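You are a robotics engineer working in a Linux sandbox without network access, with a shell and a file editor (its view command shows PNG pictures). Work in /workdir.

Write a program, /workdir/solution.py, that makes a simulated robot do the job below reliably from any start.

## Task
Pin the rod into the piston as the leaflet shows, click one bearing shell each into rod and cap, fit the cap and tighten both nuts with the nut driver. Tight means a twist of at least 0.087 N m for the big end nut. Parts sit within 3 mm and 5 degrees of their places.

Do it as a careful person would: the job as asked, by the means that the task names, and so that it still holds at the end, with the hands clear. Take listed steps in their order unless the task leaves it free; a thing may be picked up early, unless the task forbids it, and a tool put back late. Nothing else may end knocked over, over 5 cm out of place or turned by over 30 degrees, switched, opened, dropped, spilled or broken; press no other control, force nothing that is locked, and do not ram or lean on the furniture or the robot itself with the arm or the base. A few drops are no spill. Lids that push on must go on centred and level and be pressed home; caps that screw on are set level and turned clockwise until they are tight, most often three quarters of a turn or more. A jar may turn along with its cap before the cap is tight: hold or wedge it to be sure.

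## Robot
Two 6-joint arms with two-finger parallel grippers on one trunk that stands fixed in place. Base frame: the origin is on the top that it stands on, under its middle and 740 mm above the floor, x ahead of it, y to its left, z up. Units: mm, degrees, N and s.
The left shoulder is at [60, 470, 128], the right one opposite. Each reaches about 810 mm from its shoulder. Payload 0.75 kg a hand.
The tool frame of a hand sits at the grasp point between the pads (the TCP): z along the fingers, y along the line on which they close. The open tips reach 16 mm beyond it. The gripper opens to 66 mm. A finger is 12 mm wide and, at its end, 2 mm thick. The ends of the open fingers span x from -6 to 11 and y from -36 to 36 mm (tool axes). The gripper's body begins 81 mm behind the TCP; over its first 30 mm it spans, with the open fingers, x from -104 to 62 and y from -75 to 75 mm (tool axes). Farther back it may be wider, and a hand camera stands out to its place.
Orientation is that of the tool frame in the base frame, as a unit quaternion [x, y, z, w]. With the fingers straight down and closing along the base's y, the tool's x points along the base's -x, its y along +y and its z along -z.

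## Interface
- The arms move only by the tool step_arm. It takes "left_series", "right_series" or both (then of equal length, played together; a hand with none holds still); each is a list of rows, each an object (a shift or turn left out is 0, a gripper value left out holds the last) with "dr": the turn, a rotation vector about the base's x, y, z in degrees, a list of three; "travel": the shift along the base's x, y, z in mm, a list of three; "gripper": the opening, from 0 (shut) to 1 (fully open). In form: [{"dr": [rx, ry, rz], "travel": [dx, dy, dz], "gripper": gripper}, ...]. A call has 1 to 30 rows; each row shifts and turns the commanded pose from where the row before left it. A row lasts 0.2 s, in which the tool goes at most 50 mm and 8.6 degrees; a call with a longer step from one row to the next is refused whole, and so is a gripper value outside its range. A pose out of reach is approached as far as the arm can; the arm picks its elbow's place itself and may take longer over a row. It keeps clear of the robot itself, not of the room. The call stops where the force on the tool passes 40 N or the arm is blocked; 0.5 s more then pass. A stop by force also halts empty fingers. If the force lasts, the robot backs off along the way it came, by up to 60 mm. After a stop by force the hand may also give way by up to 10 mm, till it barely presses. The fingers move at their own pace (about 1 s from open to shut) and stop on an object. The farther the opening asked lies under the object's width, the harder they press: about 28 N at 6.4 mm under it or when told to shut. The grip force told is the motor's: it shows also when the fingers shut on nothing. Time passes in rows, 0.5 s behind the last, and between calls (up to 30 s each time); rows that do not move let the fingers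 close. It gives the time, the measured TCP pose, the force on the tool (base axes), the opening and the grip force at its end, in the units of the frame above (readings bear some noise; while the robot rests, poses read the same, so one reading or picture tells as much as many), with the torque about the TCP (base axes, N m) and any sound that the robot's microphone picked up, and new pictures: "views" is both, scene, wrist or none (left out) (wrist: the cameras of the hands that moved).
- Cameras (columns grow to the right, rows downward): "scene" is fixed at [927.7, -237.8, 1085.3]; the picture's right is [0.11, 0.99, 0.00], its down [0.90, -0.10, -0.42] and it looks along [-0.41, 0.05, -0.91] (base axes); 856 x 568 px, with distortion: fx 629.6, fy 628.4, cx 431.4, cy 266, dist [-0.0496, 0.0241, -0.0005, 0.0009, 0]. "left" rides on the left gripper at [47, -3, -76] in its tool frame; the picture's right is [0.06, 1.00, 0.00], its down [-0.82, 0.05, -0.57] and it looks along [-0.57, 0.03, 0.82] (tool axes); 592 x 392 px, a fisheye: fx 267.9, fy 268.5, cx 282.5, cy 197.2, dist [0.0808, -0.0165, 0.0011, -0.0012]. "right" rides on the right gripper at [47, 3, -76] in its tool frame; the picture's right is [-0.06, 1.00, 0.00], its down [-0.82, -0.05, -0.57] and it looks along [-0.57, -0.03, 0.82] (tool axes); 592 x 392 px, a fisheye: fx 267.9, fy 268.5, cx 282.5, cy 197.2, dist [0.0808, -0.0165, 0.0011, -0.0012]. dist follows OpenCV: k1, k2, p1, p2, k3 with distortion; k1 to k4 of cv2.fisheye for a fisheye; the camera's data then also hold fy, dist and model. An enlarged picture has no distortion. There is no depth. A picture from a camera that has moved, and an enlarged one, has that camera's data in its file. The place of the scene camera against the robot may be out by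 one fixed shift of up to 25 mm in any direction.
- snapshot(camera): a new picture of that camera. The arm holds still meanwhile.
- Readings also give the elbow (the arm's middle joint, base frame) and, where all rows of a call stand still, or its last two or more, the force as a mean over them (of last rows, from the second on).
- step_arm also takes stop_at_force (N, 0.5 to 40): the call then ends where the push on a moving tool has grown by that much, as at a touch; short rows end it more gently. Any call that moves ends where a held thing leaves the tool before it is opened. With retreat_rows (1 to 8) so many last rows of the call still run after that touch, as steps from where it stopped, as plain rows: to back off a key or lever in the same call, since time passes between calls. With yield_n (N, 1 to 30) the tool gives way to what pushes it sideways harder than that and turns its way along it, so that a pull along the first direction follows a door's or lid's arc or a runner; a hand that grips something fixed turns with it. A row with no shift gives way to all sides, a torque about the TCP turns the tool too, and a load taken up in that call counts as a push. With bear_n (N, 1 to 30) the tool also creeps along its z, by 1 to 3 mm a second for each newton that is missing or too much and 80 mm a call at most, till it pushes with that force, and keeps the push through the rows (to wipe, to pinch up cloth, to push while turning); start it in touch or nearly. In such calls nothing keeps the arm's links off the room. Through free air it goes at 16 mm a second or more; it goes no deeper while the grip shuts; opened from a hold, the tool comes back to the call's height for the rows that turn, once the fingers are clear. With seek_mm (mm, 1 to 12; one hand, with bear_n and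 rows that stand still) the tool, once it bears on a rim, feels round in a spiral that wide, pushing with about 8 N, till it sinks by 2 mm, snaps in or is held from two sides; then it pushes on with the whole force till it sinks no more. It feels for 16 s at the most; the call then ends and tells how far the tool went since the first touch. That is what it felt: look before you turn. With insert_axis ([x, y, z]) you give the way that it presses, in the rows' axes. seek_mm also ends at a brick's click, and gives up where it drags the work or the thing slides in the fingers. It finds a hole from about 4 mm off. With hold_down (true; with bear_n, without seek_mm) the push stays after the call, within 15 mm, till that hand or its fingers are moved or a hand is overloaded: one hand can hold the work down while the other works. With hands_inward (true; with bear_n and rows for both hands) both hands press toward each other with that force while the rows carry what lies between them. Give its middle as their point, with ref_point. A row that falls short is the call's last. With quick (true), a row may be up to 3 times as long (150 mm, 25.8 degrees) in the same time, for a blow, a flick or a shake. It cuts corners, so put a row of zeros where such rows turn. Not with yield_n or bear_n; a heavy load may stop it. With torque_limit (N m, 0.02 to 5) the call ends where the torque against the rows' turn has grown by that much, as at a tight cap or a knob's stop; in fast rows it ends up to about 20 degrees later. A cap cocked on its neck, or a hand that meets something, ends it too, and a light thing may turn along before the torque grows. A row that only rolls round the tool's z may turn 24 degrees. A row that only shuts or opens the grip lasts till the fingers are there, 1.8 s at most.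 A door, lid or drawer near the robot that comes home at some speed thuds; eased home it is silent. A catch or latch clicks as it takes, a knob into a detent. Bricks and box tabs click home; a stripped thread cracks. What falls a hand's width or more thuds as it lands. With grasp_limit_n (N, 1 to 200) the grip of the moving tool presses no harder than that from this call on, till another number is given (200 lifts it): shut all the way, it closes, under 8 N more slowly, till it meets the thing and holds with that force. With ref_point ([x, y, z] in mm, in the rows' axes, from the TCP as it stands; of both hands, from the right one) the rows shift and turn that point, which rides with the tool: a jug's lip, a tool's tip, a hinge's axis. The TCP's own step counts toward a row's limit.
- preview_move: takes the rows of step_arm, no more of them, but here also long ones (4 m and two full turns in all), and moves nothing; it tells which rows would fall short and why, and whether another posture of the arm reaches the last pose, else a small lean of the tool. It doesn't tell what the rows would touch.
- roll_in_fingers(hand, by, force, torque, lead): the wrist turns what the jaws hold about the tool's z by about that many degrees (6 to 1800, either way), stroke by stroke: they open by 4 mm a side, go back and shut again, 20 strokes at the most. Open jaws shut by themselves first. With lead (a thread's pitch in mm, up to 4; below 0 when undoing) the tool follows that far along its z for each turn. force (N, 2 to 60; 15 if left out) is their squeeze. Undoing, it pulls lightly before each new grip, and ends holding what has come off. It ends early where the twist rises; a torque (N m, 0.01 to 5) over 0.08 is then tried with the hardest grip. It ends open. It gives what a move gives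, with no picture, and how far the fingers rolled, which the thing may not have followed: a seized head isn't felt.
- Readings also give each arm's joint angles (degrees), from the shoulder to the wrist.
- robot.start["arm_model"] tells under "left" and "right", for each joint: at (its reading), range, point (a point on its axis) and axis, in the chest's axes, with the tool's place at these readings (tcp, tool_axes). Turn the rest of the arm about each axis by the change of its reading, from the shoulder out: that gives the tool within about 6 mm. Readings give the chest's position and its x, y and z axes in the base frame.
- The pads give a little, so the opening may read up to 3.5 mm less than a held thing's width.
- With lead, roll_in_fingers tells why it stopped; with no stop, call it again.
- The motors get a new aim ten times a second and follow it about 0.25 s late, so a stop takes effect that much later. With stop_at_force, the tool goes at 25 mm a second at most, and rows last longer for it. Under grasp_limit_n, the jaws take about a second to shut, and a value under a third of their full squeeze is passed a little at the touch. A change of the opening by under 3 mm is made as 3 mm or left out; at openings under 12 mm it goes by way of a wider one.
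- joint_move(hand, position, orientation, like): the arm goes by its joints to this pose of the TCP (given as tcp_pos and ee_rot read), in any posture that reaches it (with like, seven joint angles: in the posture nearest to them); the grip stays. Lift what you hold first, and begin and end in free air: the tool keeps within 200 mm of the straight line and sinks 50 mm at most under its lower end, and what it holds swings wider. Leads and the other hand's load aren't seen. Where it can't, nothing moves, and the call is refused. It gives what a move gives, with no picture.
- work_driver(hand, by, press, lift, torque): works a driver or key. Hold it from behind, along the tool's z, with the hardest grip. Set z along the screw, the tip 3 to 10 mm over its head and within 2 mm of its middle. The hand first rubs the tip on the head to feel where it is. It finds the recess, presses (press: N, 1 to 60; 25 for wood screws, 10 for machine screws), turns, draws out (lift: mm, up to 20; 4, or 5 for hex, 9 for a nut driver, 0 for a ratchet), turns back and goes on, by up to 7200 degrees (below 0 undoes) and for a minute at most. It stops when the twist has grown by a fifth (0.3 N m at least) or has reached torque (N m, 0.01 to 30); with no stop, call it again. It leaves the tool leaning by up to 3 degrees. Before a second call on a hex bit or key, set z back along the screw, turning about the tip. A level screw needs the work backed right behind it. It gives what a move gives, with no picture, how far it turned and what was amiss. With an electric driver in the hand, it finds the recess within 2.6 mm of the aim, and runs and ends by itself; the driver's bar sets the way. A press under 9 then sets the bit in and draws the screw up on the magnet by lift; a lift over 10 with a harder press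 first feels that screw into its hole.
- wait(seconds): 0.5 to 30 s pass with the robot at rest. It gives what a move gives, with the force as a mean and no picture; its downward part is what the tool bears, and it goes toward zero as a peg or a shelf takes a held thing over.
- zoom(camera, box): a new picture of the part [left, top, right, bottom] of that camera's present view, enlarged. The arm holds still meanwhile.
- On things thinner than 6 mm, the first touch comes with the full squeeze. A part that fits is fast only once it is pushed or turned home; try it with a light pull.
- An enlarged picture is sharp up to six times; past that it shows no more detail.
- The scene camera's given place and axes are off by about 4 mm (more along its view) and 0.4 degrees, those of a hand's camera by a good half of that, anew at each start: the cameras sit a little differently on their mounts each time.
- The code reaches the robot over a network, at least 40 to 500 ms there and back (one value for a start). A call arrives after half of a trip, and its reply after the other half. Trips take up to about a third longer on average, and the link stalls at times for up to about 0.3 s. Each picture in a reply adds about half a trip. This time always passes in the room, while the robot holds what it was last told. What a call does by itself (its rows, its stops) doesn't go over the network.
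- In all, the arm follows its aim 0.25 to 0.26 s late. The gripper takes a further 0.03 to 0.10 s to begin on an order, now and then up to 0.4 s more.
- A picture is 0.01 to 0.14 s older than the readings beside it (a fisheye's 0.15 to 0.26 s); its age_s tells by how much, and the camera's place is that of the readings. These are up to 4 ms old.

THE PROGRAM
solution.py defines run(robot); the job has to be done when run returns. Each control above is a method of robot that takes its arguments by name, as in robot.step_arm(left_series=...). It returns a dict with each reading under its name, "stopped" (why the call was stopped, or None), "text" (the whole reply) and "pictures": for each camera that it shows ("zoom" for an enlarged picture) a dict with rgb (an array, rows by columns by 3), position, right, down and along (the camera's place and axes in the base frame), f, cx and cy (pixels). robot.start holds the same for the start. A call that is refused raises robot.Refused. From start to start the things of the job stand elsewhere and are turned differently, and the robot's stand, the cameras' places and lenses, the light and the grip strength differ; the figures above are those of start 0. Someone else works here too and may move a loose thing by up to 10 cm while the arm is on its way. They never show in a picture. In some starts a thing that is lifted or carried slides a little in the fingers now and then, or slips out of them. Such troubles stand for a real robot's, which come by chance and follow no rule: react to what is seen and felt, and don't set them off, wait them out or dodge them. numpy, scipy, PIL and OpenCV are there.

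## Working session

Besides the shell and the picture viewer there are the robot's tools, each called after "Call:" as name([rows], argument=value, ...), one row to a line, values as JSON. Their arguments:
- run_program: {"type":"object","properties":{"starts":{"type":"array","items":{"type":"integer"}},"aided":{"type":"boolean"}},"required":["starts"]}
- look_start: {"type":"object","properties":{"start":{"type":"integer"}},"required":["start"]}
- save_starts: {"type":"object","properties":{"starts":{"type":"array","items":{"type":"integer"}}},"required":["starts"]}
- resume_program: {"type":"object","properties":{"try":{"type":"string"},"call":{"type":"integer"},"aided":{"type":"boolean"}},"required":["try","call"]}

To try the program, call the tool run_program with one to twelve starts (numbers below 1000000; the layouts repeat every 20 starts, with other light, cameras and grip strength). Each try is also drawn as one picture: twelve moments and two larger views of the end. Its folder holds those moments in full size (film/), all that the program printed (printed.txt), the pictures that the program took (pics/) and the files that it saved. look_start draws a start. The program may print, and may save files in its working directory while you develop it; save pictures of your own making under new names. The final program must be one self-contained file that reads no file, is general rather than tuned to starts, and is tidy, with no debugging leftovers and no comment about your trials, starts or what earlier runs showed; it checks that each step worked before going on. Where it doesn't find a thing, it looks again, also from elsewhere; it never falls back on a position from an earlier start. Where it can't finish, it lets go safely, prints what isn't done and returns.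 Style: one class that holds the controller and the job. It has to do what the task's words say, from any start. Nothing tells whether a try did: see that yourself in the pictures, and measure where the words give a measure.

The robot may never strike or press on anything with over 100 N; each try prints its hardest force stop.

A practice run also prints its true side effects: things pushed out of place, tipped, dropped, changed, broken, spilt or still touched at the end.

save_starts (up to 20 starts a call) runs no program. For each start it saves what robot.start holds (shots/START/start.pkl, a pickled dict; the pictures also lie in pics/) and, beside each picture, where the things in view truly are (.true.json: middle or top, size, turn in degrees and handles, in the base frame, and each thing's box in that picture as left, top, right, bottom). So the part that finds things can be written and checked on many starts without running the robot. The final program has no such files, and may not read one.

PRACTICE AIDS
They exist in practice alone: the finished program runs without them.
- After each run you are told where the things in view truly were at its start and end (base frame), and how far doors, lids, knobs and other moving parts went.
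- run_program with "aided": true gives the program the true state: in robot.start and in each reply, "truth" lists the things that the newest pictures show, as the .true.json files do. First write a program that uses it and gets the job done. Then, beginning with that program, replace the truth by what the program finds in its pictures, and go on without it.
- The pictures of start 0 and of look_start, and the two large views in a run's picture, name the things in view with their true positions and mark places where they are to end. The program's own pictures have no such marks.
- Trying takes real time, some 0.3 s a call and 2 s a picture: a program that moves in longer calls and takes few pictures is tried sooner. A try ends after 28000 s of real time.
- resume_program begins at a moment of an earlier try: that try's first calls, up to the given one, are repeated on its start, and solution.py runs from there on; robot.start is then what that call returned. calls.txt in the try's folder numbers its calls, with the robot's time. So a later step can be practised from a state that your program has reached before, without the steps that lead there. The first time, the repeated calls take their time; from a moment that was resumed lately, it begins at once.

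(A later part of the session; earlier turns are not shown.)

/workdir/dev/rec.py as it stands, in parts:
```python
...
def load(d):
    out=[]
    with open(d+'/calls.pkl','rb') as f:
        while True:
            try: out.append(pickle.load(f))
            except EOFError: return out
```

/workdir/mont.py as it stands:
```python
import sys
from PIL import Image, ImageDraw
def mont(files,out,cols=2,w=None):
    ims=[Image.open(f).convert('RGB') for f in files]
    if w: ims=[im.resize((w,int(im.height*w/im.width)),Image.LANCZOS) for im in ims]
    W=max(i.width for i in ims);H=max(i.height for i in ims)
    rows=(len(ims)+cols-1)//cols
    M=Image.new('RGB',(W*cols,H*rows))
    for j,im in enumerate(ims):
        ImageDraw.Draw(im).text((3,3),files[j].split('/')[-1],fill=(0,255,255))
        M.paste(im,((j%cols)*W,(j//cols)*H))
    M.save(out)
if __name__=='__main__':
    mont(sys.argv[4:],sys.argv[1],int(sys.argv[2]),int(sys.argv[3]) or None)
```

```bash
cd /workdir; cat dev/pmodel.py; cat dev/ba.py; cat dev/tools.py; cat dev/rec.py; cat solution.py
```

```text
from geo import *
D=dict(top=15,bx=46.23,by=56.29,bz=29,px=22.1,py0=40.4,pz=161.79,pyt=44.15,pzc=153.66,lx0=11.23,ly0=32.13,lz0=133.57,lxt=15.04,lzc=153.64,
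 boardx0=-170,boardx1=130,boardy=340,bev=1.0,
 stx=20,sty0=27.5,sty1=39.7,stz=130.3,stb=43,spx=10.5,spy=16,
 rz=152.5,rw=39,rt=10,rh=22,ry1=26.7,ry2=12,rz2=40.5,rR=23.5,sy=31,sr=3,sh=30.3,sc=0.9,sth=14,kt=7,kw0=11.8,kw1=8,kz1=107,er=15,ez=121,et=10,
 cz=48,cw=39,ct=10,cc=4.6,cb=23.5,cy1=21.5,cy2=17,cback=29,cR=23.5,chr=3.3,plx=16,ply=34.5,plz=19,
 hb=20,hz=45,hr=8.5,dz0=53,dz1=113,daf=14,dc=5,dtop=10.5,dsr=4,
 pr=9,pl=28,pc=1.5,pcr=7.6,pb=5.5,pinz=35,vx0=12,vx1=20,vy=16,vy1=7.8,vz=31,vz0=23,
 sR=23.5,sri=21.5,sw=10.5,shz=46.6,wx=6,wy=29,wy1=21,wz=37.5,wz0=17,
 ox0=11,ox1=28,oy=17,oyt=7.7,oz=62,oz1=54,oz0=29.5,obr=10,obi=9.2,obz=44,oR=36,ori=32.5,otop=67,oskx=22,
 pegx=60,pegy0=160,pegy1=191,labx0=100,labx1=120,laby=80)
def mirror(o): o=np.array(o,float); return np.r_[o,(o*[-1,1])[::-1]]
def at(x,y,z=0): return pose((x,y,z))
def build(d):
    d=Record(**d); S={}
    r=lambda e:rectangle(d.boardx0+e,d.boardx1-e,-d.boardy+e,d.boardy-e)
    S['board']=loft([lift(r(0),2,0),lift(r(0),2,d.top-d.bev)],step=5,bare=(0,))
    f=[block(-d.bx,d.bx,-d.by,d.by,d.top,d.bz)]
    for s in (-1,1):
        f.append(prism(np.array([(d.py0,d.bz),(d.by,d.bz),(d.by,d.pz),(d.pyt,d.pz),(d.py0,d.pzc)])*[s,1],0,-d.px,d.px))
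        for t in (-1,1):
            f.append(prism(np.array([(d.lx0,d.lz0),(d.px,d.lz0),(d.px,d.pz),(d.lxt,d.pz),(d.lx0,d.lzc)])*[t,1],1,s*d.ly0,s*d.py0))
    S['fixture']=joined(f)
    S['stand']=moved(at(-70,-160),joined([block(-d.stx,d.stx,s*d.sty0,s*d.sty1,d.top,d.stz) for s in (-1,1)]+[block(-d.stx,d.stx,-d.sty0,d.sty0,d.top,d.stb),marking(rectangle(-d.spx,d.spx,-d.spy,d.spy),2,d.stb,1)]))
    big=np.r_[[(d.ry2,-d.rz2),(d.ry1,-d.rh),(d.rw,-d.rh),(d.rw,0)],arc(d.rR,0,-180,25),[(-d.rw,0),(-d.rw,-d.rh),(-d.ry1,-d.rh),(-d.ry2,-d.rz2)]]
    rod=[prism(big,0,-d.rt,d.rt),prism(mirror([(d.kw0,-d.rz2),(d.kw1,-d.kz1)]),0,-d.kt,d.kt),lathe([(d.er,-d.et),(d.er,d.et)],0,(0,-d.ez))]
    rod+=[lathe([(d.sr,0),(d.sr,d.sh-d.sc),(d.sr-d.sc,d.sh)],2,(0,s*d.sy),16) for s in (-1,1)]
    S['rod']=moved(at(-70,-160,d.rz),joined(rod))
    yi=d.cy1
    a=np.degrees(np.arcsin(d.cb/d.cR)) if d.cb<d.cR else 0
    mid=np.r_[[(d.cy2,-d.cback),(d.cy1,-d.cb),(d.cR+.01,-d.cb)],arc(d.cR,0,-180,25),[(-d.cR-.01,-d.cb),(-d.cy1,-d.cb),(-d.cy2,-d.cback)]]
    m=prism(mid,0,-d.ct,d.ct); cap=[trimmed(m,(np.abs(m.points[:,1])<d.cR-0.3)|(m.points[:,2]>-3))]
    for s in (-1,1):
        b=prism(np.array(mirror([(d.ct,d.cR),(d.ct,d.cw-d.cc),(d.ct-d.cc,d.cw)]))*[1,s],2,-d.cb,0)
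        cap+=[trimmed(b,np.abs(b.points[:,1])>d.cR+0.3),marking(arc(d.chr,count=16,centre=(0,s*d.sy)),2,0,1),marking(arc(d.chr,count=16,centre=(0,s*d.sy)),2,-d.cb,-1)]
    S['cap']=moved(at(-70,160,d.cz),joined(cap))
    S['plate']=moved(at(-70,160),block(-d.plx,d.plx,-d.ply,d.ply,d.top,d.plz))
    S['holder']=moved(at(20,280),joined([block(-d.hb,d.hb,-d.hb,d.hb,d.top,d.hz),marking(arc(d.hr),2,d.hz,1)]))
    hexa=lambda af,z: lift(arc(af/np.cos(np.pi/6),90,450,6),2,z)
    S['driver']=moved(at(20,280),joined([loft([hexa(d.daf,d.dz0),hexa(d.daf,d.dz1-d.dc),hexa(d.dtop,d.dz1)]),lathe([(d.dsr,d.hz),(d.dsr,d.dz0)],2)]))
    S['pin']=moved(at(60,-150,d.pinz),joined([lathe([(d.pcr,-d.pl),(d.pr,-d.pl+d.pc),(d.pr,d.pl-d.pc),(d.pcr,d.pl)],0,crease=50)]+[marking(arc(d.pb),0,s*d.pl,s) for s in (-1,1)]))
    V=lambda y,y1,z,z0: np.r_[[(y,d.top),(y,z),(y1,z),(0,z0),(-y1,z),(-y,z),(-y,d.top)]]
    S['pinv']=moved(at(60,-150),joined([prism(V(d.vy,d.vy1,d.vz,d.vz0),0,s*d.vx0,s*d.vx1) for s in (-1,1)]))
    sh=prism(np.r_[arc(d.sR,0,-180,25),arc(d.sri,-180,0,25)],0,-d.sw,d.sw)
    S['shell']=joined([moved(at(x,-270,d.shz),sh) for x in (60,-40)])
    S['shellv']=joined([moved(at(x,-270),prism(V(d.wy,d.wy1,d.wz,d.wz0),0,-d.wx,d.wx)) for x in (60,-40)])
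    p=[lathe([(d.oR,d.top),(d.oR,d.oz0)],2,count=48)]
    for s in (-1,1):
        p+=[prism(mirror([(d.oy,d.oz0),(d.oy,d.oz1),(d.oyt,d.oz)]),0,s*d.ox0,s*d.ox1),marking(arc(d.obr,centre=(0,d.obz)),0,s*d.ox1,s),marking(arc(d.obi,centre=(0,d.obz)),0,s*d.ox0,-s)]
        a=np.degrees(np.arcsin(d.oskx/d.oR))
        p.append(prism(np.r_[arc(d.oR,90-a,90+a,11),arc(d.ori,90+a,90-a,11)]*[1,s],2,d.oz0,d.otop))
    S['piston']=joined(p)
    return S
import sys; sys.path.insert(0,'/workdir/dev')
from tools import *
import geo, scipy.sparse as sp
class Frozen:
    def __init__(s): s.log=[]; s.i=None
    def __call__(s,c):
        if s.i is None: s.log.append(c); return c
        s.i+=1; return s.log[s.i-1]
def adjust(build,D,free,views,cams,cam0,schedule,place=None,prior=(12,12,12,.5,.5,.5),psig=2.0,use=None):
    """views: (picture, camera key). place(S,key)-> {name:(shape,pose)}"""
    D=dict(D); keys=sorted(cams); D0=dict(D)
    for reach,sig in schedule:
        fr=Frozen(); geo.COUNTS=fr; S=build(D); dS={}
        for n in free:
            fr.i=0; e=dict(D); e[n]+=0.01; S2=build(e)
            dS[n]={k:(S2[k].points-S[k].points)/0.01 for k in S}
            dS[n]={k:v for k,v in dS[n].items() if np.abs(v).max()>1e-6 and np.abs(v).max()<50}
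        geo.COUNTS=lambda c:c
        N=len(free)+6*len(keys); Js=[];offs=[];strs=[];cols=[];tags=[]
        for pic,key in views:
            B=place(S,key) if place else [(k,np.eye(4)) for k in S]
            vis=visible_edges(pic,cams[key],[(S[k],T) for k,T in B])
            for (k,T),ix in zip(B,vis):
                if len(ix)<2 or (use and k not in use): continue
                L=inv(cams[key])@T; px,nr=edge_pixels(pic,L,S[k],ix)
                o,st=edge_candidates(pic,px,nr,reach)
                q=apply(L,S[k].points[ix])
                G=np.stack([((project(pic,q+0.01*e)-px)*nr).sum(1)/0.01 for e in np.eye(3)],1)
                J=np.zeros((len(ix),N),np.float32)
                for j,n in enumerate(free):
                    if k in dS[n]: J[:,j]=((dS[n][k][ix]@L[:3,:3].T)*G).sum(1)
                c=len(free)+6*keys.index(key)
                J[:,c:c+3]=-G; J[:,c+3:c+6]=-np.cross(q,G)*np.pi/180
                Js.append(sp.csr_matrix(J)); offs.append(o); strs.append(st); tags+= [k]*len(ix)
        J=sp.vstack(Js).tocsr().astype(float); o=np.concatenate(offs); st=np.concatenate(strs)
        pw=np.r_[np.full(len(free),1/psig**2),np.tile(1/np.array(prior,float)**2,len(keys))]
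        pr=np.r_[[D0[n]-D[n] for n in free],np.concatenate([twist_of(inv(cams[k])@cam0[k]) for k in keys])]
        x=np.zeros(N)
        for s in np.geomspace(reach/2,sig,8):
            r=o-(J@x)[:,None]
            sc=np.minimum(st/4,1)**2*np.sqrt(st/np.maximum(st.max(1,keepdims=True),1e-6))/(1+(r/s)**2)**2
            b=sc.argmax(1); w=sc[np.arange(len(b)),b]; y=o[np.arange(len(b)),b]
            H=(J.T@sp.diags(w/10)@J).toarray()+np.diag(pw)
            x=np.linalg.solve(H,J.T@(w*y/10)+pw*pr)
        for j,n in enumerate(free): D[n]=float(D[n]+x[j])
        for i,k in enumerate(keys):
            c=len(free)+6*i; cams[k]=cams[k]@pose(x[c:c+3],x[c+3:c+6])
        r=y-J@x; tags=np.array(tags)
    print('inliers',{str(k):round(float((np.abs(r[tags==k])<1).mean()),2) for k in np.unique(tags)})
    sd=np.sqrt(np.diag(np.linalg.inv(H)))
    print(' '.join(f'{n}={D[n]:.2f}'+('?' if sd[j]>0.3 else '') for j,n in enumerate(free)))
    return D
def scene_views():
    V=[];c0={}
    for s in (8,14,18,6,11,13,17,2):
        for f in sorted(glob.glob(f'/workdir/runs/00{2 if s==2 else 3}_start{s}/pics/*zoom.png')):
            if s==2 and int(f[-12:-9])<6: continue
            p=loadpic(f); V.append((p,s)); c0[s]=inv(BOARD[s])@camera_pose(p)
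    return V,c0
import json, glob, pickle, numpy as np, cv2
from PIL import Image
from geo import *
def loadpic(path):
    p=json.load(open(path.replace('.png','.json')))
    p={k:(np.array(v) if isinstance(v,list) else v) for k,v in p.items()}
    p['rgb']=np.array(Image.open(path).convert('RGB')); p['name']=path
    return p
def overlay(pic,cam,bodies,scale=1,spacing=3,colors=None):
    im=pic['rgb'].copy()
    if scale!=1: im=cv2.resize(im,None,fx=scale,fy=scale,interpolation=cv2.INTER_CUBIC)
    vis=visible_edges(pic,cam,bodies,spacing)
    cols=[(0,255,0),(0,255,255),(255,0,255),(60,60,255),(255,255,0),(255,0,0)]
    for k,((s,T),ix) in enumerate(zip(bodies,vis)):
        if not len(ix): continue
        px=project(pic,apply(inv(cam)@T,s.points[ix]))
        for u in (px+0.5)*scale-0.5:
            cv2.circle(im,(int(round(u[0]*16)),int(round(u[1]*16))),12,cols[k%6] if colors is None else colors[k],-1,cv2.LINE_AA,4)
    return im
def tile(ims,out,cols=2,w=None):
    if w: ims=[cv2.resize(i,(w,int(i.shape[0]*w/i.shape[1])),interpolation=cv2.INTER_AREA) for i in ims]
    W=max(i.shape[1] for i in ims);H=max(i.shape[0] for i in ims);rows=(len(ims)+cols-1)//cols
    M=np.zeros((H*rows,W*cols,3),np.uint8)
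    for j,i in enumerate(ims): M[(j//cols)*H:(j//cols)*H+i.shape[0],(j%cols)*W:(j%cols)*W+i.shape[1]]=i
    Image.fromarray(M).save(out)
BOARD={s:pose((555,30,0)) for s in range(20)}
BOARD.update({5:pose((505,-20,0)),15:pose((505,-20,0)),9:pose((555,-20,0)),10:pose((555,-70,0)),11:pose((505,-70,0)),16:pose((371.2,-10.9,0),(0,0,45))})
from rec import load
def toolpose(r,h):
    T=np.eye(4); T[:3,:3]=Rotation.from_quat(r[h+'_ee_rot']).as_matrix(); T[:3,3]=r[h+'_tcp_pos']; return T
def runpics(d):
    """[(picture, call name, kwargs, last reply with readings)] in order"""
    files=sorted(glob.glob(d+'/pics/*.png')); out=[]; last=None; used={}
    for n,name,kw,r,dt in load(d):
        if 'left_tcp_pos' in r: last=r
        for c in r['pictures']:
            fs=[f for f in files if f.endswith('_'+c+'.png')]; i=used.get(c,0); used[c]=i+1
            p=loadpic(fs[i]); p['cam']=kw.get('camera',c); p['call']=n; out.append((p,name,kw,last))
    return out
import pickle, time
class Rec:
    """dev only: records calls and replies"""
    def __init__(s, robot):
        s.r=robot; s.start=robot.start; s.Refused=robot.Refused; s.f=open('calls.pkl','wb'); s.n=0
        s.put('start',{},robot.start,0)
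    def put(s,name,kw,r,dt):
        q=dict(r); q['pictures']={c:{k:v for k,v in p.items() if k!='rgb'} for c,p in r.get('pictures',{}).items()}
        pickle.dump((s.n,name,kw,q,dt),s.f); s.f.flush(); s.n+=1
    def __getattr__(s,name):
        def f(**kw):
            t=time.time()
            r=getattr(s.r,name)(**kw); s.put(name,kw,r,time.time()-t); return r
        return f
def load(d):
    out=[]
    with open(d+'/calls.pkl','rb') as f:
        while True:
            try: out.append(pickle.load(f))
            except EOFError: return out
import sys; sys.path.insert(0,'/workdir/dev')
import numpy as np
from rec import Rec
from tools import *
from kin import *
def tp(p,tilt,az,roll=0):
    T=pose(p); T[:3,:3]=spin('z',az)@spin('y',180-tilt)@spin('z',roll); return T
def run(robot):
    robot=Rec(robot); H=('left','right')
    cmd={h:toolpose(robot.start,h) for h in H}; qc={h:ik(h,cmd[h],qread(robot.start,h)) for h in H}
    def go(q,n=None,pad=0):
        n=n or int(max(np.abs((q[h]-qc[h])/[3,3,3,6,6,6]).max() for h in H))+1
        kw={}
        for h in H:
            rows=[]
            for k in range(n):
                T=fk(h,qc[h]+(q[h]-qc[h])*(k+1)/n); rows.append({'travel':list(T[:3,3]-cmd[h][:3,3]),'dr':list(turn_of(T@inv(cmd[h])))}); cmd[h]=T
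            kw[h+'_series']=rows+[{}]*pad; qc[h]=q[h].copy()
        return robot.step_arm(**kw)
    def to(l,r): go({'left':ik('left',l,qc['left']),'right':ik('right',r,qc['right'])})
    to(tp((400,220,280),10,-20),tp((450,-620,300),10,0))
    for l,r in ((tp((480,230,150),20,-30),tp((560,-300,150),45,0)),(tp((555,100,240),70,-90),tp((500,-130,260),70,0))):
        to(l,r); q0={h:qc[h].copy() for h in H}
        step=np.array([.1,.2,.2,.2,.2,.2])
        for k in list(range(1,8))+list(range(6,-8,-1))+list(range(-6,8))+[0]:
            go({h:q0[h]+step*k*np.array([1,1,-1,1,1,1]) for h in H},1)
        for k in range(3): robot.wait(seconds=2)
        for k in (7,7.5,8,8.5,-7,-8,0):
            go({h:q0[h]+step*k*np.array([1,1,-1,1,1,1]) for h in H},1); robot.wait(seconds=1.5)
        to(tp((480,230,260),30,-40),tp((520,-300,260),45,0))
```

View /workdir/start0/pics/000_scene.png

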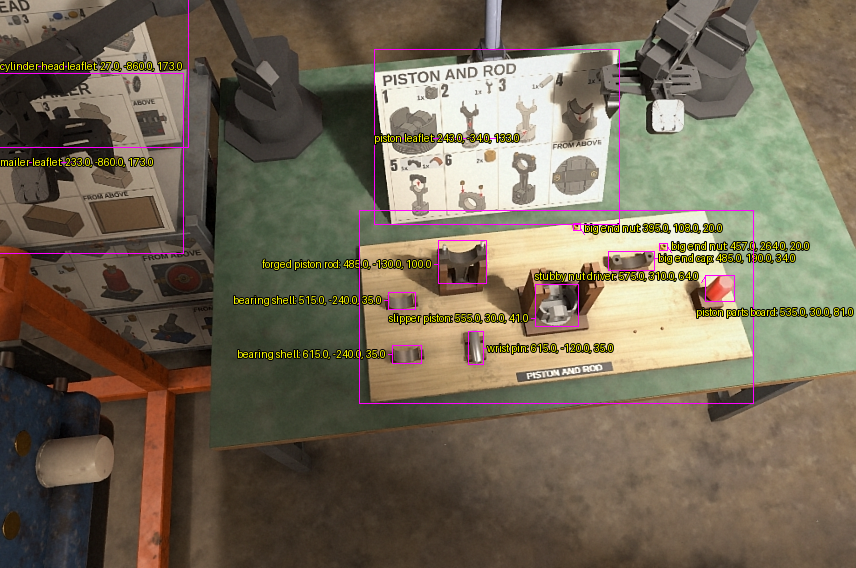

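```bash
cd /workdir; ls runs/004_start0/pics runs/003_start8/pics; cat lay.py; python lay.py 2>/dev/null | head -60
```

```text
runs/003_start8/pics:
000_left.json
000_left.png
000_right.json
000_right.png
000_scene.json
000_scene.png
001_zoom.json
001_zoom.png
002_zoom.json
002_zoom.png
003_zoom.json
003_zoom.png
004_zoom.json
004_zoom.png
005_zoom.json
005_zoom.png
006_zoom.json
006_zoom.png
007_zoom.json
007_zoom.png
008_zoom.json
008_zoom.png
009_zoom.json
009_zoom.png
010_zoom.json
010_zoom.png
011_zoom.json
011_zoom.png

runs/004_start0/pics:
000_left.json
000_left.png
000_right.json
000_right.png
000_scene.json
000_scene.png
002_left.json
002_left.png
006_left.json
006_left.png
007_zoom.json
007_zoom.png
008_zoom.json
008_zoom.png
010_zoom.json
010_zoom.png
070_zoom.json
070_zoom.png
072_left.json
072_left.png
073_zoom.json
073_zoom.png
078_left.json
078_left.png
079_scene.json
079_scene.png
080_zoom.json
080_zoom.png
import json,pickle,numpy as np
from PIL import Image
for i in range(20):
    t=[]
    for c in ('scene','left','right'):
        for x in json.load(open(f'shots/{i}/pics/000_{c}.true.json'))['things']:
            if not any(y['name']==x['name'] and y['centre']==x['centre'] for y in t): x['cam']=c; t.append(x)
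    s=pickle.load(open(f'shots/{i}/start.pkl','rb'))
    print(i,'L',s['left_tcp_pos'],'R',s['right_tcp_pos'],'cam',s['pictures']['scene']['position'],s['pictures']['scene']['f'], s['chest position'],s['pictures']['left']['f'],s['pictures']['left']['rgb'].shape,s['pictures']['scene']['rgb'].shape)
    out=[]
    for x in sorted(t,key=lambda x:x['name']):
        if 'mailer' in x['name'] or 'cylinder' in x['name']: continue
        p=x['centre']
        out.append(f"{x['name'][-6:]}({p[0]:.0f},{p[1]:.0f},{p[2]:.0f};{x['yaw']:.0f})")
    print('    ',' '.join(out))
ims=[Image.open(f'shots/{i}/pics/000_scene.png') for i in range(20)]
for k in range(2):
    W=Image.new('RGB',(640*3,425*4))
    for j,im in enumerate(ims[k*10:k*10+10]):
        W.paste(im.resize((640,425)),((j%3)*640,(j//3)*425))
    W.save(f'pics/all{k}.png')
0 L [305.5, 176.2, 238.1] R [337.4, -706.6, 273.8] cam [ 927.7 -237.8 1085.3] 629.6 [-0.2, -0.1, 128.3] 267.9 (392, 592, 3) (568, 856, 3)
      shell(615,-240,35;90)  shell(515,-240,35;90) nd cap(485,190,34;90) nd nut(395,108,20;117) nd nut(457,264,20;-54) on rod(485,-130,100;90) eaflet(243,-34,133;90)  board(535,30,81;90) piston(555,30,41;90) driver(575,310,64;90) st pin(615,-120,35;90)
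1 L [319.8, 148.7, 237.4] R [323.3, -721.0, 228.7] cam [1149.   709.1  972.6] 763.8 [-0.0, 0.1, 128.0] 267.9 (392, 592, 3) (568, 856, 3)
      shell(615,-240,35;90)  shell(515,-240,35;90) nd cap(485,190,34;90) nd nut(421,72,20;-57) nd nut(457,124,20;-70) on rod(485,-130,100;90) eaflet(256,148,133;87)  board(535,30,81;90) piston(555,30,41;90) driver(575,310,64;90) st pin(615,-120,35;90)
2 L [327.3, 715.6, 227.6] R [323.3, -720.2, 227.7] cam [ 850.8 -152.3 1333.2] 763.8 [-0.0, 0.0, 128.0] 267.9 (392, 592, 3) (568, 856, 3)
      shell(615,-240,35;90)  shell(515,-240,35;90) nd cap(485,190,34;90) nd nut(568,195,20;159) nd nut(492,128,20;19) on rod(485,-130,100;90) st pin(615,-120,35;90)
3 L [306.3, 176.4, 295.1] R [333.4, -709.1, 227.6] cam [ 762.2 -478.3 1089.7] 672.5 [-0.3, -0.0, 128.0] 267.9 (392, 592, 3) (568, 856, 3)
      shell(615,-240,35;90)  shell(515,-240,35;90) nd cap(485,190,34;90) nd nut(391,171,20;81) nd nut(421,230,20;-148) on rod(485,-130,100;90) eaflet(223,-9,133;77)  board(535,30,81;90) piston(555,30,41;90) driver(575,310,64;90) st pin(615,-120,35;90)
4 L [319.8, 149.8, 283.9] R [329.3, -713.8, 228.9] cam [759.4 405.7 976.7] 677.0 [-0.0, 0.1, 128.0] 267.9 (392, 592, 3) (568, 856, 3)
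      shell(615,-240,35;90)  shell(515,-240,35;90) nd cap(485,190,34;90) nd nut(423,219,20;-119) nd nut(568,191,20;-89) on rod(485,-130,100;90) eaflet(206,124,133;101)  board(535,30,81;90) piston(555,30,41;90) driver(575,310,64;90) st pin(615,-120,35;90)
5 L [332.4, 117.0, 237.0] R [303.1, -740.9, 251.6] cam [ 850.7 -327.8 1131.3] 655.8 [-0.0, 0.1, 127.9] 267.9 (392, 592, 3) (568, 856, 3)
      shell(565,-290,35;90)  shell(465,-290,35;90) nd cap(435,140,34;90) nd nut(554,-208,20;14) nd nut(548,139,20;-94) on rod(435,-180,100;90) eaflet(206,44,133;93)  board(485,-20,81;90) piston(505,-20,41;90) driver(525,260,64;90) st pin(565,-170,35;90)
6 L [340.3, 90.6, 236.4] R [308.5, -172.0, 293.4] cam [727.7  22.8 943.6] 595.9 [-0.1, 0.2, 127.9] 267.9 (392, 592, 3) (568, 856, 3)
      shell(615,-240,35;90)  shell(515,-240,35;90) nd cap(485,190,34;90) nd nut(523,273,20;137) nd nut(420,-43,20;40) on rod(485,-130,100;90) eaflet(231,-62,133;95)  board(535,30,81;90) piston(555,30,41;90) driver(575,310,64;90) st pin(615,-120,35;90)
7 L [333.9, 111.2, 236.8] R [321.6, -722.3, 229.6] cam [1403.4  848.6 1274.2] 763.8 [-0.1, -0.1, 127.8] 267.9 (392, 592, 3) (568, 856, 3)
      shell(615,-240,35;90)  shell(515,-240,35;90) nd cap(485,190,34;90) nd nut(523,-93,20;108) nd nut(419,111,20;164) on rod(485,-130,100;90) eaflet(245,112,133;92)  board(535,30,81;90) piston(555,30,41;90) driver(575,310,64;90) st pin(615,-120,35;90)
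8 L [329.8, 124.8, 237.4] R [322.2, -721.4, 229.1] cam [917.7 646.4 477.8] 763.8 [0.0, -0.1, 128.0] 267.9 (392, 592, 3) (568, 856, 3)
      shell(615,-240,35;90)  shell(515,-240,35;90) nd cap(485,190,34;90) nd nut(493,260,20;-132) nd nut(458,118,20;-163) on rod(485,-130,100;90) eaflet(198,94,133;94)  board(535,30,81;90) piston(555,30,41;90) driver(575,310,64;90) st pin(615,-120,35;90)
9 L [337.6, 100.9, 236.8] R [304.3, -740.3, 269.7] cam [ 930.5 -307.5 1074.6] 676.2 [-0.0, 0.1, 128.0] 267.9 (392, 592, 3) (568, 856, 3)
      shell(615,-290,35;90)  shell(515,-290,35;90) nd cap(485,140,34;90) nd nut(439,-3,20;-80) nd nut(434,139,20;-79) on rod(485,-180,100;90) eaflet(212,-110,133;91)  board(535,-20,81;90) piston(555,-20,41;90) driver(575,260,64;90) st pin(615,-170,35;90)
10 L [288.0, 18.1, 236.9] R [417.0, -392.8, 237.8] cam [ 705.3 -139.5  930.8] 623.0 [-0.1, 0.1, 128.0] 267.9 (392, 592, 3) (568, 856, 3)
      shell(615,-340,35;90)  shell(515,-340,35;90) nd cap(485,90,34;90) nd nut(443,-163,20;-26) nd nut(401,-96,20;-37) on rod(485,-230,100;90) eaflet(247,-87,133;91)  board(535,-70,81;90) piston(555,-70,41;90) driver(575,210,64;90) st pin(615,-220,35;90)
11 L [346.7, 63.9, 235.8] R [355.7, -217.0, 238.0] cam [ 946.1 -497.4  828.5] 752.2 [-0.1, -0.3, 128.0] 267.9 (392, 592, 3) (568, 856, 3)
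      shell(565,-340,35;90)  shell(465,-340,35;90) nd cap(435,90,34;90) nd nut(531,128,20;174) nd nut(644,152,5;46) on rod(435,-230,100;90) eaflet(164,-115,133;90)  board(485,-70,81;90) piston(505,-70,41;90) driver(525,210,64;90) st pin(565,-220,35;90)
12 L [336.7, 103.8, 236.3] R [307.2, -173.8, 238.3] cam [ 870.5 -151.6 1263.1] 763.8 [0.1, -0.0, 128.2] 267.9 (392, 592, 3) (568, 856, 3)
      shell(615,-240,35;90)  shell(515,-240,35;90) nd cap(485,190,34;90) nd nut(472,110,20;-58) nd nut(432,-44,20;-137) on rod(485,-130,100;90) eaflet(219,8,133;92)  board(535,30,81;90) piston(555,30,41;90) driver(575,310,64;90) st pin(615,-120,35;90)
13 L [327.2, 130.5, 237.0] R [311.8, -165.2, 237.2] cam [754.4 427.  801.8] 751.3 [-0.0, 0.0, 127.9] 267.9 (392, 592, 3) (568, 856, 3)
      shell(615,-240,35;90)  shell(515,-240,35;90) nd cap(485,190,34;90) nd nut(393,117,20;-2) nd nut(454,106,20;-135) on rod(485,-130,100;90) eaflet(217,35,133;89)  board(535,30,81;90) piston(555,30,41;90) driver(575,310,64;90) st pin(615,-120,35;90)
14 L [311.9, 165.3, 237.0] R [332.6, -710.8, 229.5] cam [923.1 628.1 554.4] 751.1 [-0.2, 0.1, 127.9] 267.9 (392, 592, 3) (568, 856, 3)
      shell(615,-240,35;90)  shell(515,-240,35;90) nd cap(485,190,34;90) nd nut(470,260,20;-13) nd nut(558,222,20;73) on rod(485,-130,100;90) eaflet(229,101,133;98)  board(535,30,81;90) piston(555,30,41;90) driver(575,310,64;90) st pin(615,-120,35;90)
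15 L [345.9, 67.6, 236.6] R [285.5, -755.0, 230.9] cam [ 1281.5 -1006.2  1070.5] 763.8 [-0.1, 0.0, 128.0] 267.9 (392, 592, 3) (568, 856, 3)
      shell(565,-290,35;90)  shell(465,-290,35;90) nd cap(435,140,34;90) nd nut(385,1,20;-99) nd nut(599,-18,20;-78) on rod(435,-180,100;90) eaflet(177,22,133;95)  board(485,-20,81;90) piston(505,-20,41;90) driver(525,260,64;90) st pin(565,-170,35;90)
16 L [349.2, 51.8, 236.1] R [356.2, -216.9, 237.8] cam [ 682.2  337.5 1271. ] 763.8 [0.1, -0.1, 128.0] 267.9 (392, 592, 3) (568, 856, 3)
      shell(605,-159,35;135)  shell(534,-230,35;135) nd cap(209,53,34;135) nd nut(492,-69,20;151) nd nut(542,12,5;-102) on rod(435,-173,100;135) eaflet(187,-276,133;139)  board(357,-25,81;135) piston(371,-11,41;135) driver(187,202,64;135) st pin(520,-74,35;135)
17 L [323.2, 141.8, 267.5] R [337.7, -705.0, 228.2] cam [1010.3 -560.6  982.9] 763.8 [-0.1, -0.1, 128.0] 267.9 (392, 592, 3) (568, 856, 3)
      shell(615,-240,35;90)  shell(515,-240,35;90) nd cap(485,190,34;90) nd nut(424,-21,20;90) nd nut(504,275,20;11) on rod(485,-130,100;90) eaflet(227,94,133;100)  board(535,30,81;90) piston(555,30,41;90) driver(575,310,64;90) st pin(615,-120,35;90)
18 L [302.3, 182.2, 269.2] R [337.5, -705.4, 268.7] cam [845.9 680.  530.7] 710.7 [-0.0, -0.0, 128.2] 267.9 (392, 592, 3) (568, 856, 3)
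      shell(615,-240,35;90)  shell(515,-240,35;90) nd cap(485,190,34;90) nd nut(557,206,20;-40) nd nut(507,275,20;130) on rod(485,-130,100;90) eaflet(212,50,133;100)  board(535,30,81;90) piston(555,30,41;90) driver(575,310,64;90) st pin(615,-120,35;90)
19 L [331.2, 120.2, 237.4] R [306.9, -736.2, 229.0] cam [1086.9  707.9 1522.3] 763.8 [-0.1, 0.1, 127.9] 267.9 (392, 592, 3) (568, 856, 3)
      shell(615,-240,35;90)  shell(515,-240,35;90) nd cap(485,190,34;90) nd nut(570,201,20;-60) nd nut(431,-27,20;-30) on rod(485,-130,100;90) eaflet(228,9,133;98)  board(535,30,81;90) piston(555,30,41;90) driver(575,310,64;90) st pin(615,-120,35;90)
```

```bash
cd /workdir; ls runs/002_start2/pics runs/003_start6/pics| grep png | tr '\n' ' '; python mont.py pics/m.png 2 0 runs/002_start2/pics/00[1-4]_zoom.png
```

```text
000_left.png 000_right.png 000_scene.png 001_zoom.png 002_zoom.png 003_zoom.png 004_zoom.png 005_zoom.png 006_zoom.png 007_zoom.png 008_zoom.png 009_zoom.png 010_zoom.png 000_left.png 000_right.png 000_scene.png 001_zoom.png 002_zoom.png 003_zoom.png 004_zoom.png 005_zoom.png 006_zoom.png 007_zoom.png 008_zoom.png 009_zoom.png 010_zoom.png 011_zoom.png 
```

View /workdir/pics/m.png

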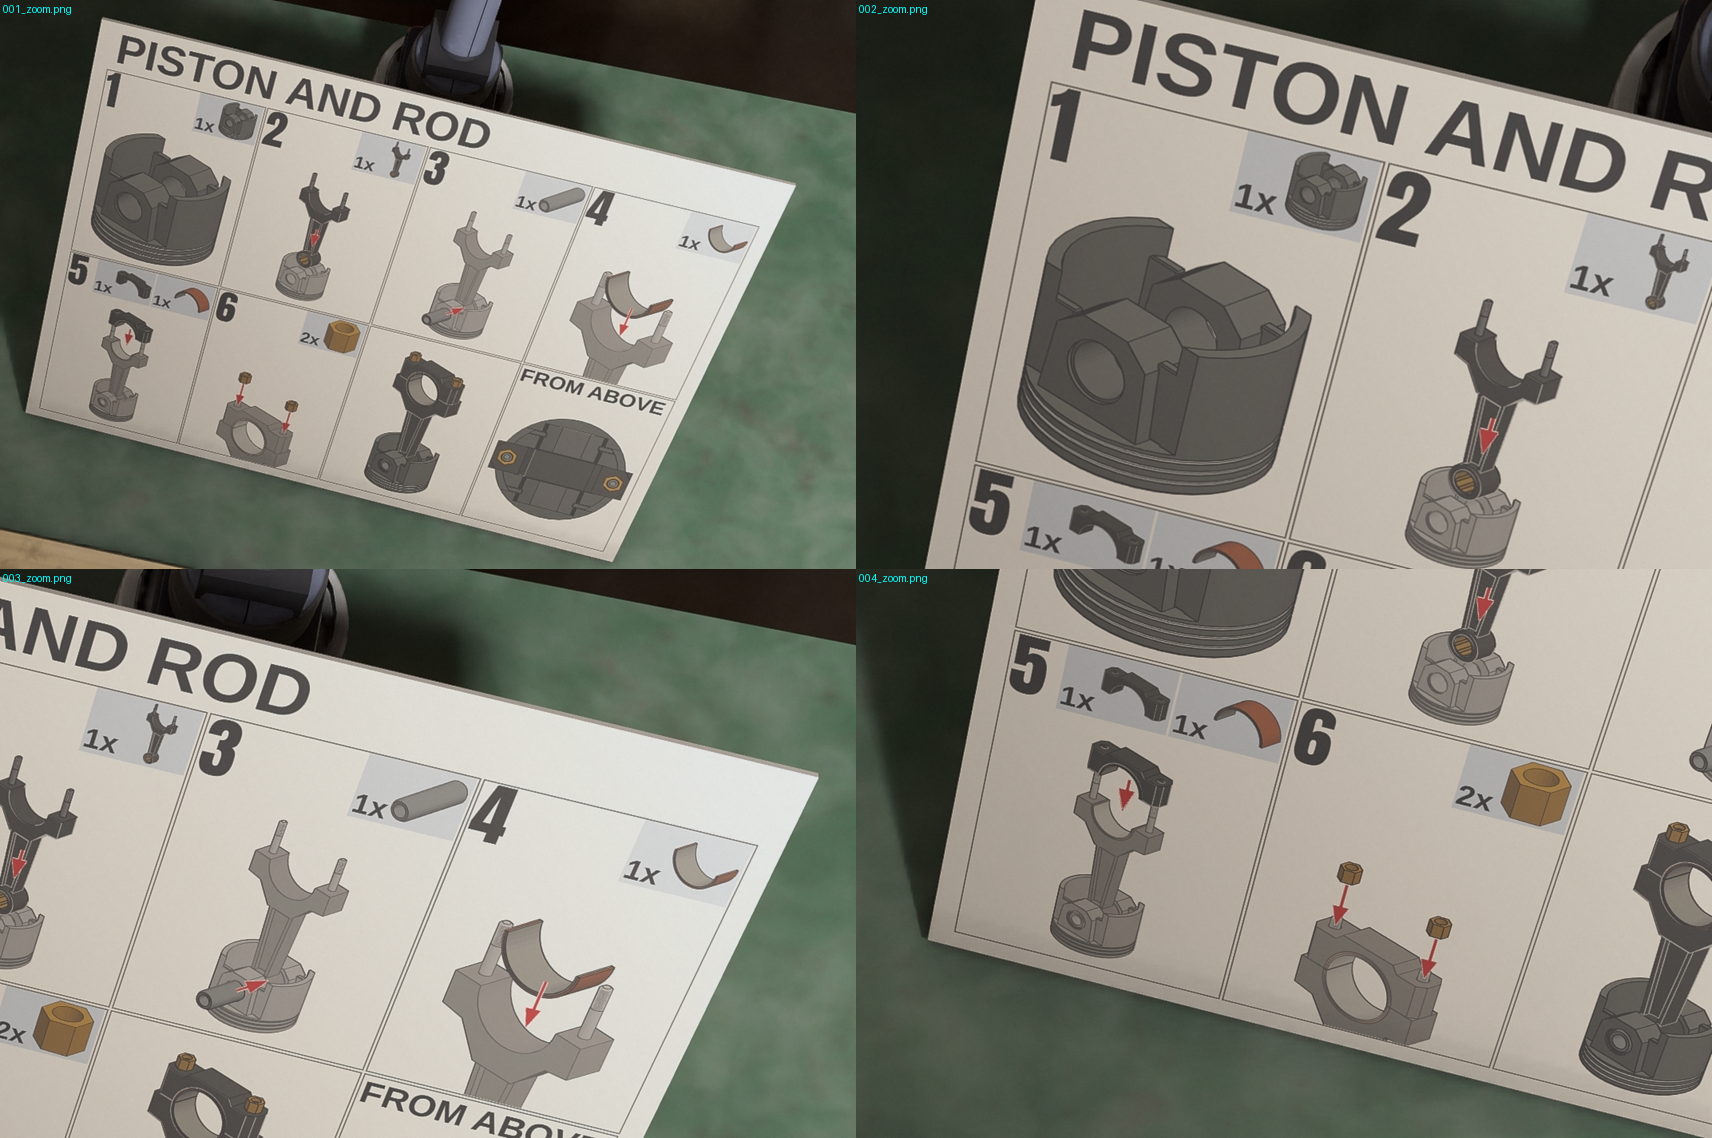

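```bash
cd /workdir; python mont.py pics/m.png 3 640 runs/003_start8/pics/00[1-9]_zoom.png
```

```text
(no output)
```

View /workdir/pics/m.png

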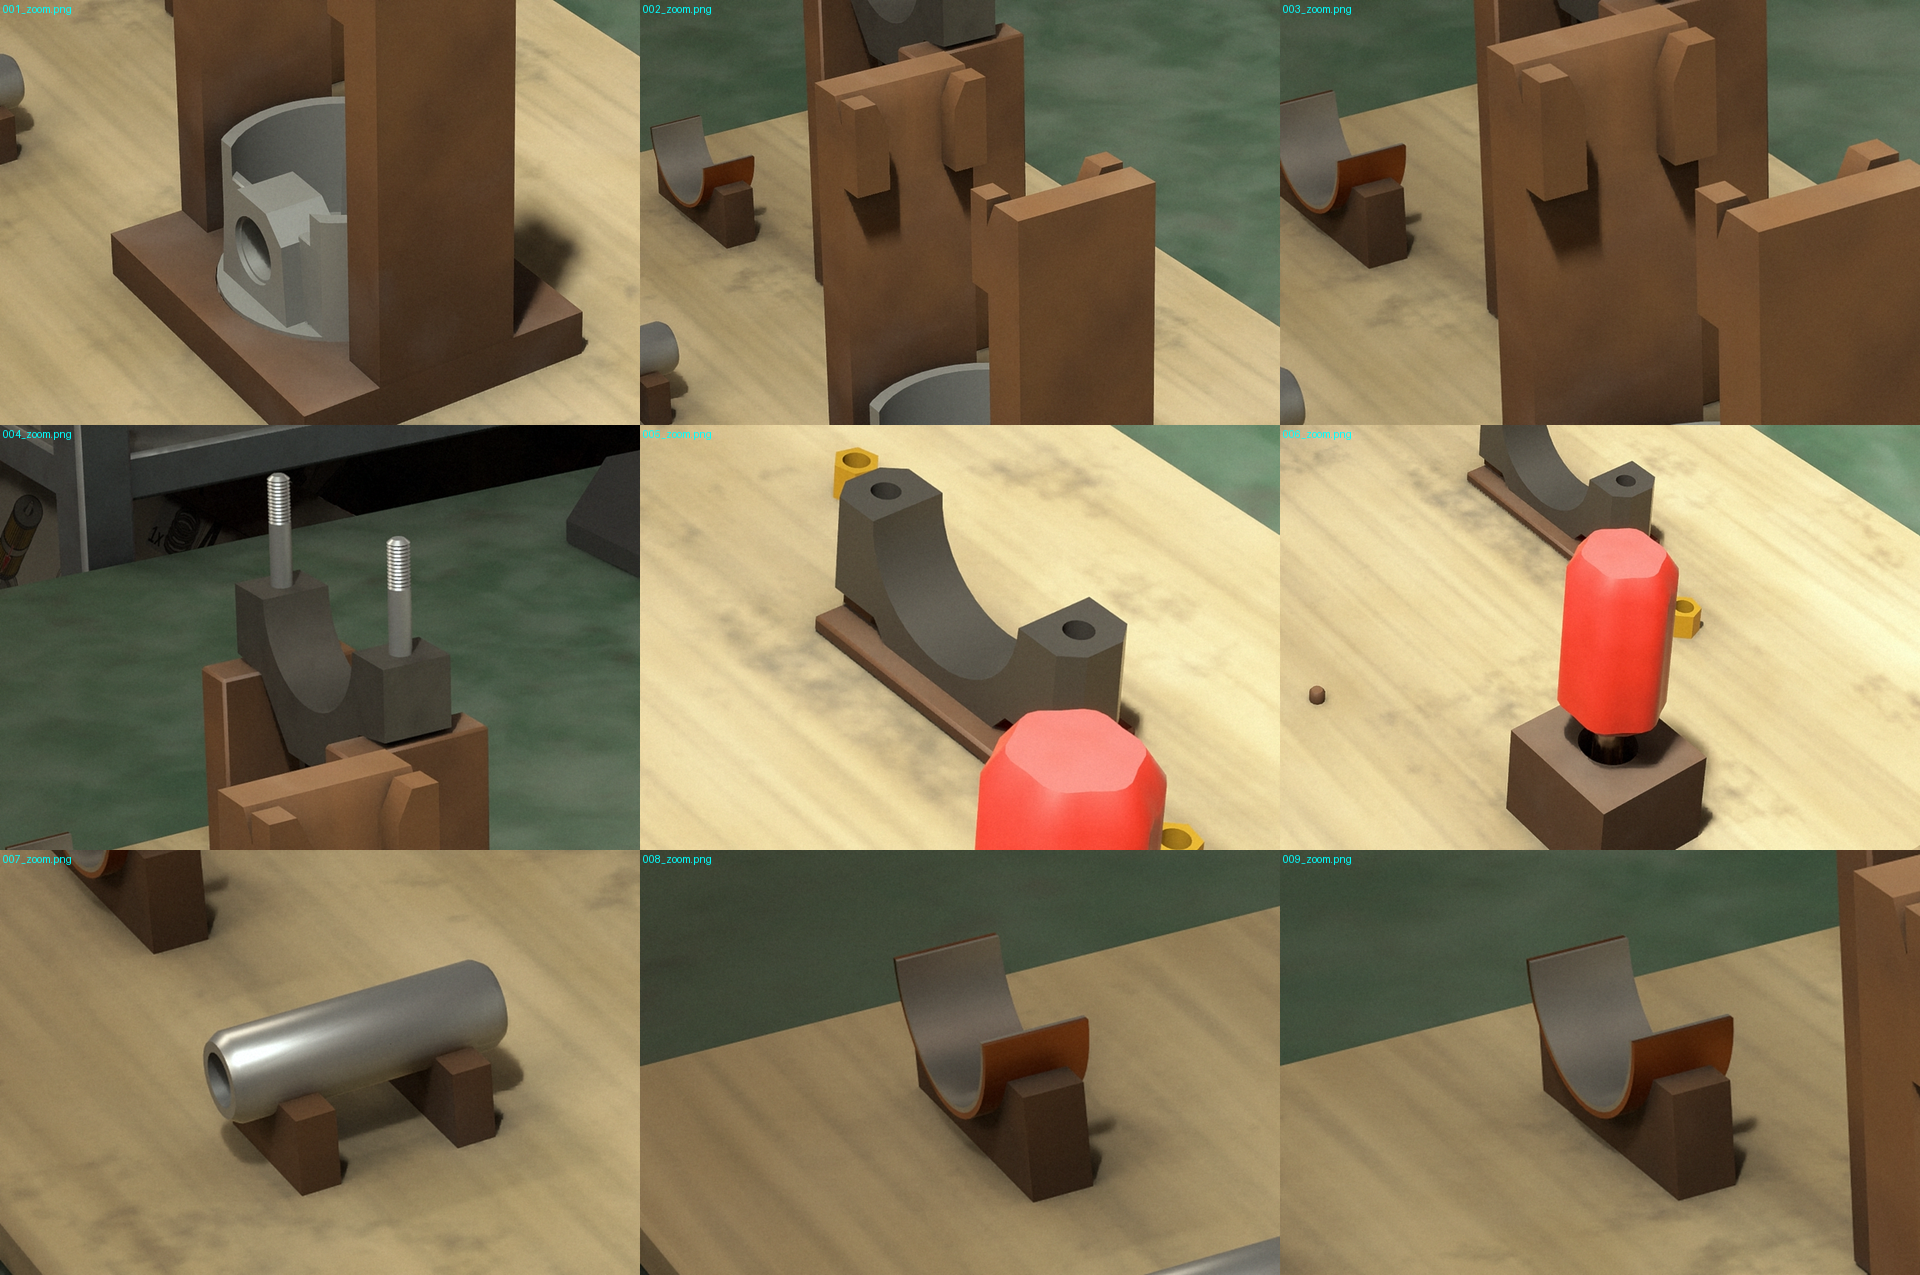

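```bash
cd /workdir/dev; cat an2.py an3.py plot.py; python - <<'E'
import sys; sys.path.insert(0,'/workdir/dev')
from tools import *
c=load('/workdir/runs/006_start0')
print(len(c)); print(c[5][1], c[5][2]); print(c[5][3]['text'])
E
```

```text
from tools import *
from kin import *
from plot import plot
def qbest(r,h):
    q0=qread(r,h); T=toolpose(r,h); q=q0.copy()
    F,P,A=chain(h,q); J=jac(h,q); Je=np.cross(A,P[2]-P).T*np.pi/180; Je[:,2:]=0
    M=np.r_[J[:3]/.1,J[3:]/.04,Je/.1,np.eye(6)/.04]; b=np.r_[(T[:3,3]-F[:3,3])/.1,turn_of(T@inv(F))/.04,(r[h+'_elbow']-P[2])/.1,np.zeros(6)]
    return q+np.linalg.lstsq(M,b,rcond=None)[0]
def series(d,h):
    C=load(d); cmd=toolpose(C[0][3],h); rows=[]
    for n,name,kw,r,dt in C:
        if 'left_tcp_pos' not in r: continue
        for row in kw.get(h+'_series',[]):
            cmd[:3,3]+=row.get('travel',[0,0,0]); cmd[:3,:3]=pose(turn=row.get('dr',[0,0,0]))[:3,:3]@cmd[:3,:3]
        q=qbest(r,h); rows.append(np.r_[r['t'],q,ik(h,cmd,q),r[h+'_ft_force'],r[h+'_moment']])
    return np.array(rows)
if __name__=='__main__':
    ims=[]
    S=[series('/workdir/runs/006_start0','left'),series('/workdir/runs/006_start1','right')]
    for j in range(6):
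        for A,(a,b) in ((S[0],(2,56)),(S[0],(57,111)),(S[1],(2,56))):
            A=A[a:b]; ims.append(plot([(A[:,0],A[:,7+j]-A[0,7+j]),(A[:,0],A[:,1+j]-A[0,7+j])],f'joint {j} q={A[0,1+j]:.0f}',(560,270)))
    tile(ims,'/workdir/pics/m.png',3)
from an2 import *
np.set_printoptions(precision=2,suppress=True,linewidth=200)
C=load('/workdir/runs/006_start1'); h='right'
A=series('/workdir/runs/006_start1',h)
for i in range(2,36):
    r=C[i][3]; T=toolpose(r,h); Tc=fk(h,A[i,7:13]); Tq=fk(h,qread(r,h))
    print(i,qread(r,h),'read-cmd',T[:3,3]-Tc[:3,3],turn_of(T@inv(Tc)),'read-fk',T[:3,3]-Tq[:3,3],turn_of(T@inv(Tq)),r[h+'_moment'])
import numpy as np, cv2
COL=[(200,0,0),(0,130,0),(0,0,220),(200,120,0),(150,0,150),(0,150,150),(0,0,0)]
def plot(series,title='',size=(560,300),lines=True):
    W,H=size; im=np.full((H,W,3),255,np.uint8)
    xs=np.concatenate([np.asarray(s[0],float) for s in series]); ys=np.concatenate([np.asarray(s[1],float) for s in series])
    x0,x1,y0,y1=xs.min(),xs.max()+1e-9,ys.min(),ys.max()+1e-9
    P=lambda x,y:(int(45+(x-x0)/(x1-x0)*(W-55)),int(H-18-(y-y0)/(y1-y0)*(H-36)))
    for lo,hi,ax in ((x0,x1,0),(y0,y1,1)):
        st=10**np.floor(np.log10((hi-lo)/3)); st*=[1,2,5,10][int(np.searchsorted([6,12,30],(hi-lo)/st))]
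        for v in np.arange(np.ceil(lo/st)*st,hi,st):
            a,b=(P(v,y0),P(v,y1)) if ax==0 else (P(x0,v),P(x1,v)); cv2.line(im,a,b,(220,220,220))
            cv2.putText(im,'%.4g'%round(v,6),(a[0]-10,H-4) if ax==0 else (2,a[1]+4),0,.38,(0,0,0))
    for k,s in enumerate(series):
        pts=[P(x,y) for x,y in zip(s[0],s[1])]
        for p in pts: cv2.circle(im,p,2,COL[k%7],-1)
        if lines: cv2.polylines(im,[np.array(pts,np.int32)],False,COL[k%7],1,cv2.LINE_AA)
    cv2.putText(im,title,(50,12),0,.45,(0,0,0)); return im
112
step_arm {'left_series': [{'travel': [np.float64(0.9784101715124507), np.float64(1.0928488158915286), np.float64(-0.6693661021332105)], 'dr': [np.float64(0.3266159043370739), np.float64(0.046514084000340225), np.float64(-0.13397495643889606)]}], 'right_series': [{'travel': [np.float64(0.07220444509573554), np.float64(0.970331277550315), np.float64(-0.9296159538129984)], 'dr': [np.float64(0.19448174080307826), np.float64(0.20376362849457702), np.float64(-0.23093937669033546)]}]}
t: 9.6
left_tcp_pos: [481.2, 234.1, 148.1]
left_ee_rot: [0.259, 0.951, -0.045, 0.16]
left_ft_force: [-5.3, 3.9, -0.5]
left_moment: [-0.13, -0.05, 0.01]
left_finger_gap: 66.0
left_gripper_force: 0.0
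left_joint angles: [29.0, 13.0, 0.0, 90.5, 0.8, 57.4, -1.8]
left_elbow: [170.1, 409.0, 407.0]
right_tcp_pos: [558.3, -300.4, 146.5]
right_ee_rot: [0.007, 0.926, -0.005, 0.378]
right_ft_force: [-4.9, -2.5, -0.3]
right_moment: [0.04, -0.12, 0.13]
right_finger_gap: 66.0
right_gripper_force: 0.1
right_joint angles: [25.7, 12.4, 0.0, 101.1, -37.8, 31.0, 53.1]
right_elbow: [170.1, -417.1, 407.9]
left joints allow a turn about the tool's z of: [170.0, -170.0]
right joints allow a turn about the tool's z of: [120.0, -230.0]
chest position: [-0.2, -0.1, 128.3]
chest axes: [[1.0, 0.0, 0.0], [0.0, 1.0, 0.0], [0.0, 0.0, 1.0]]
```

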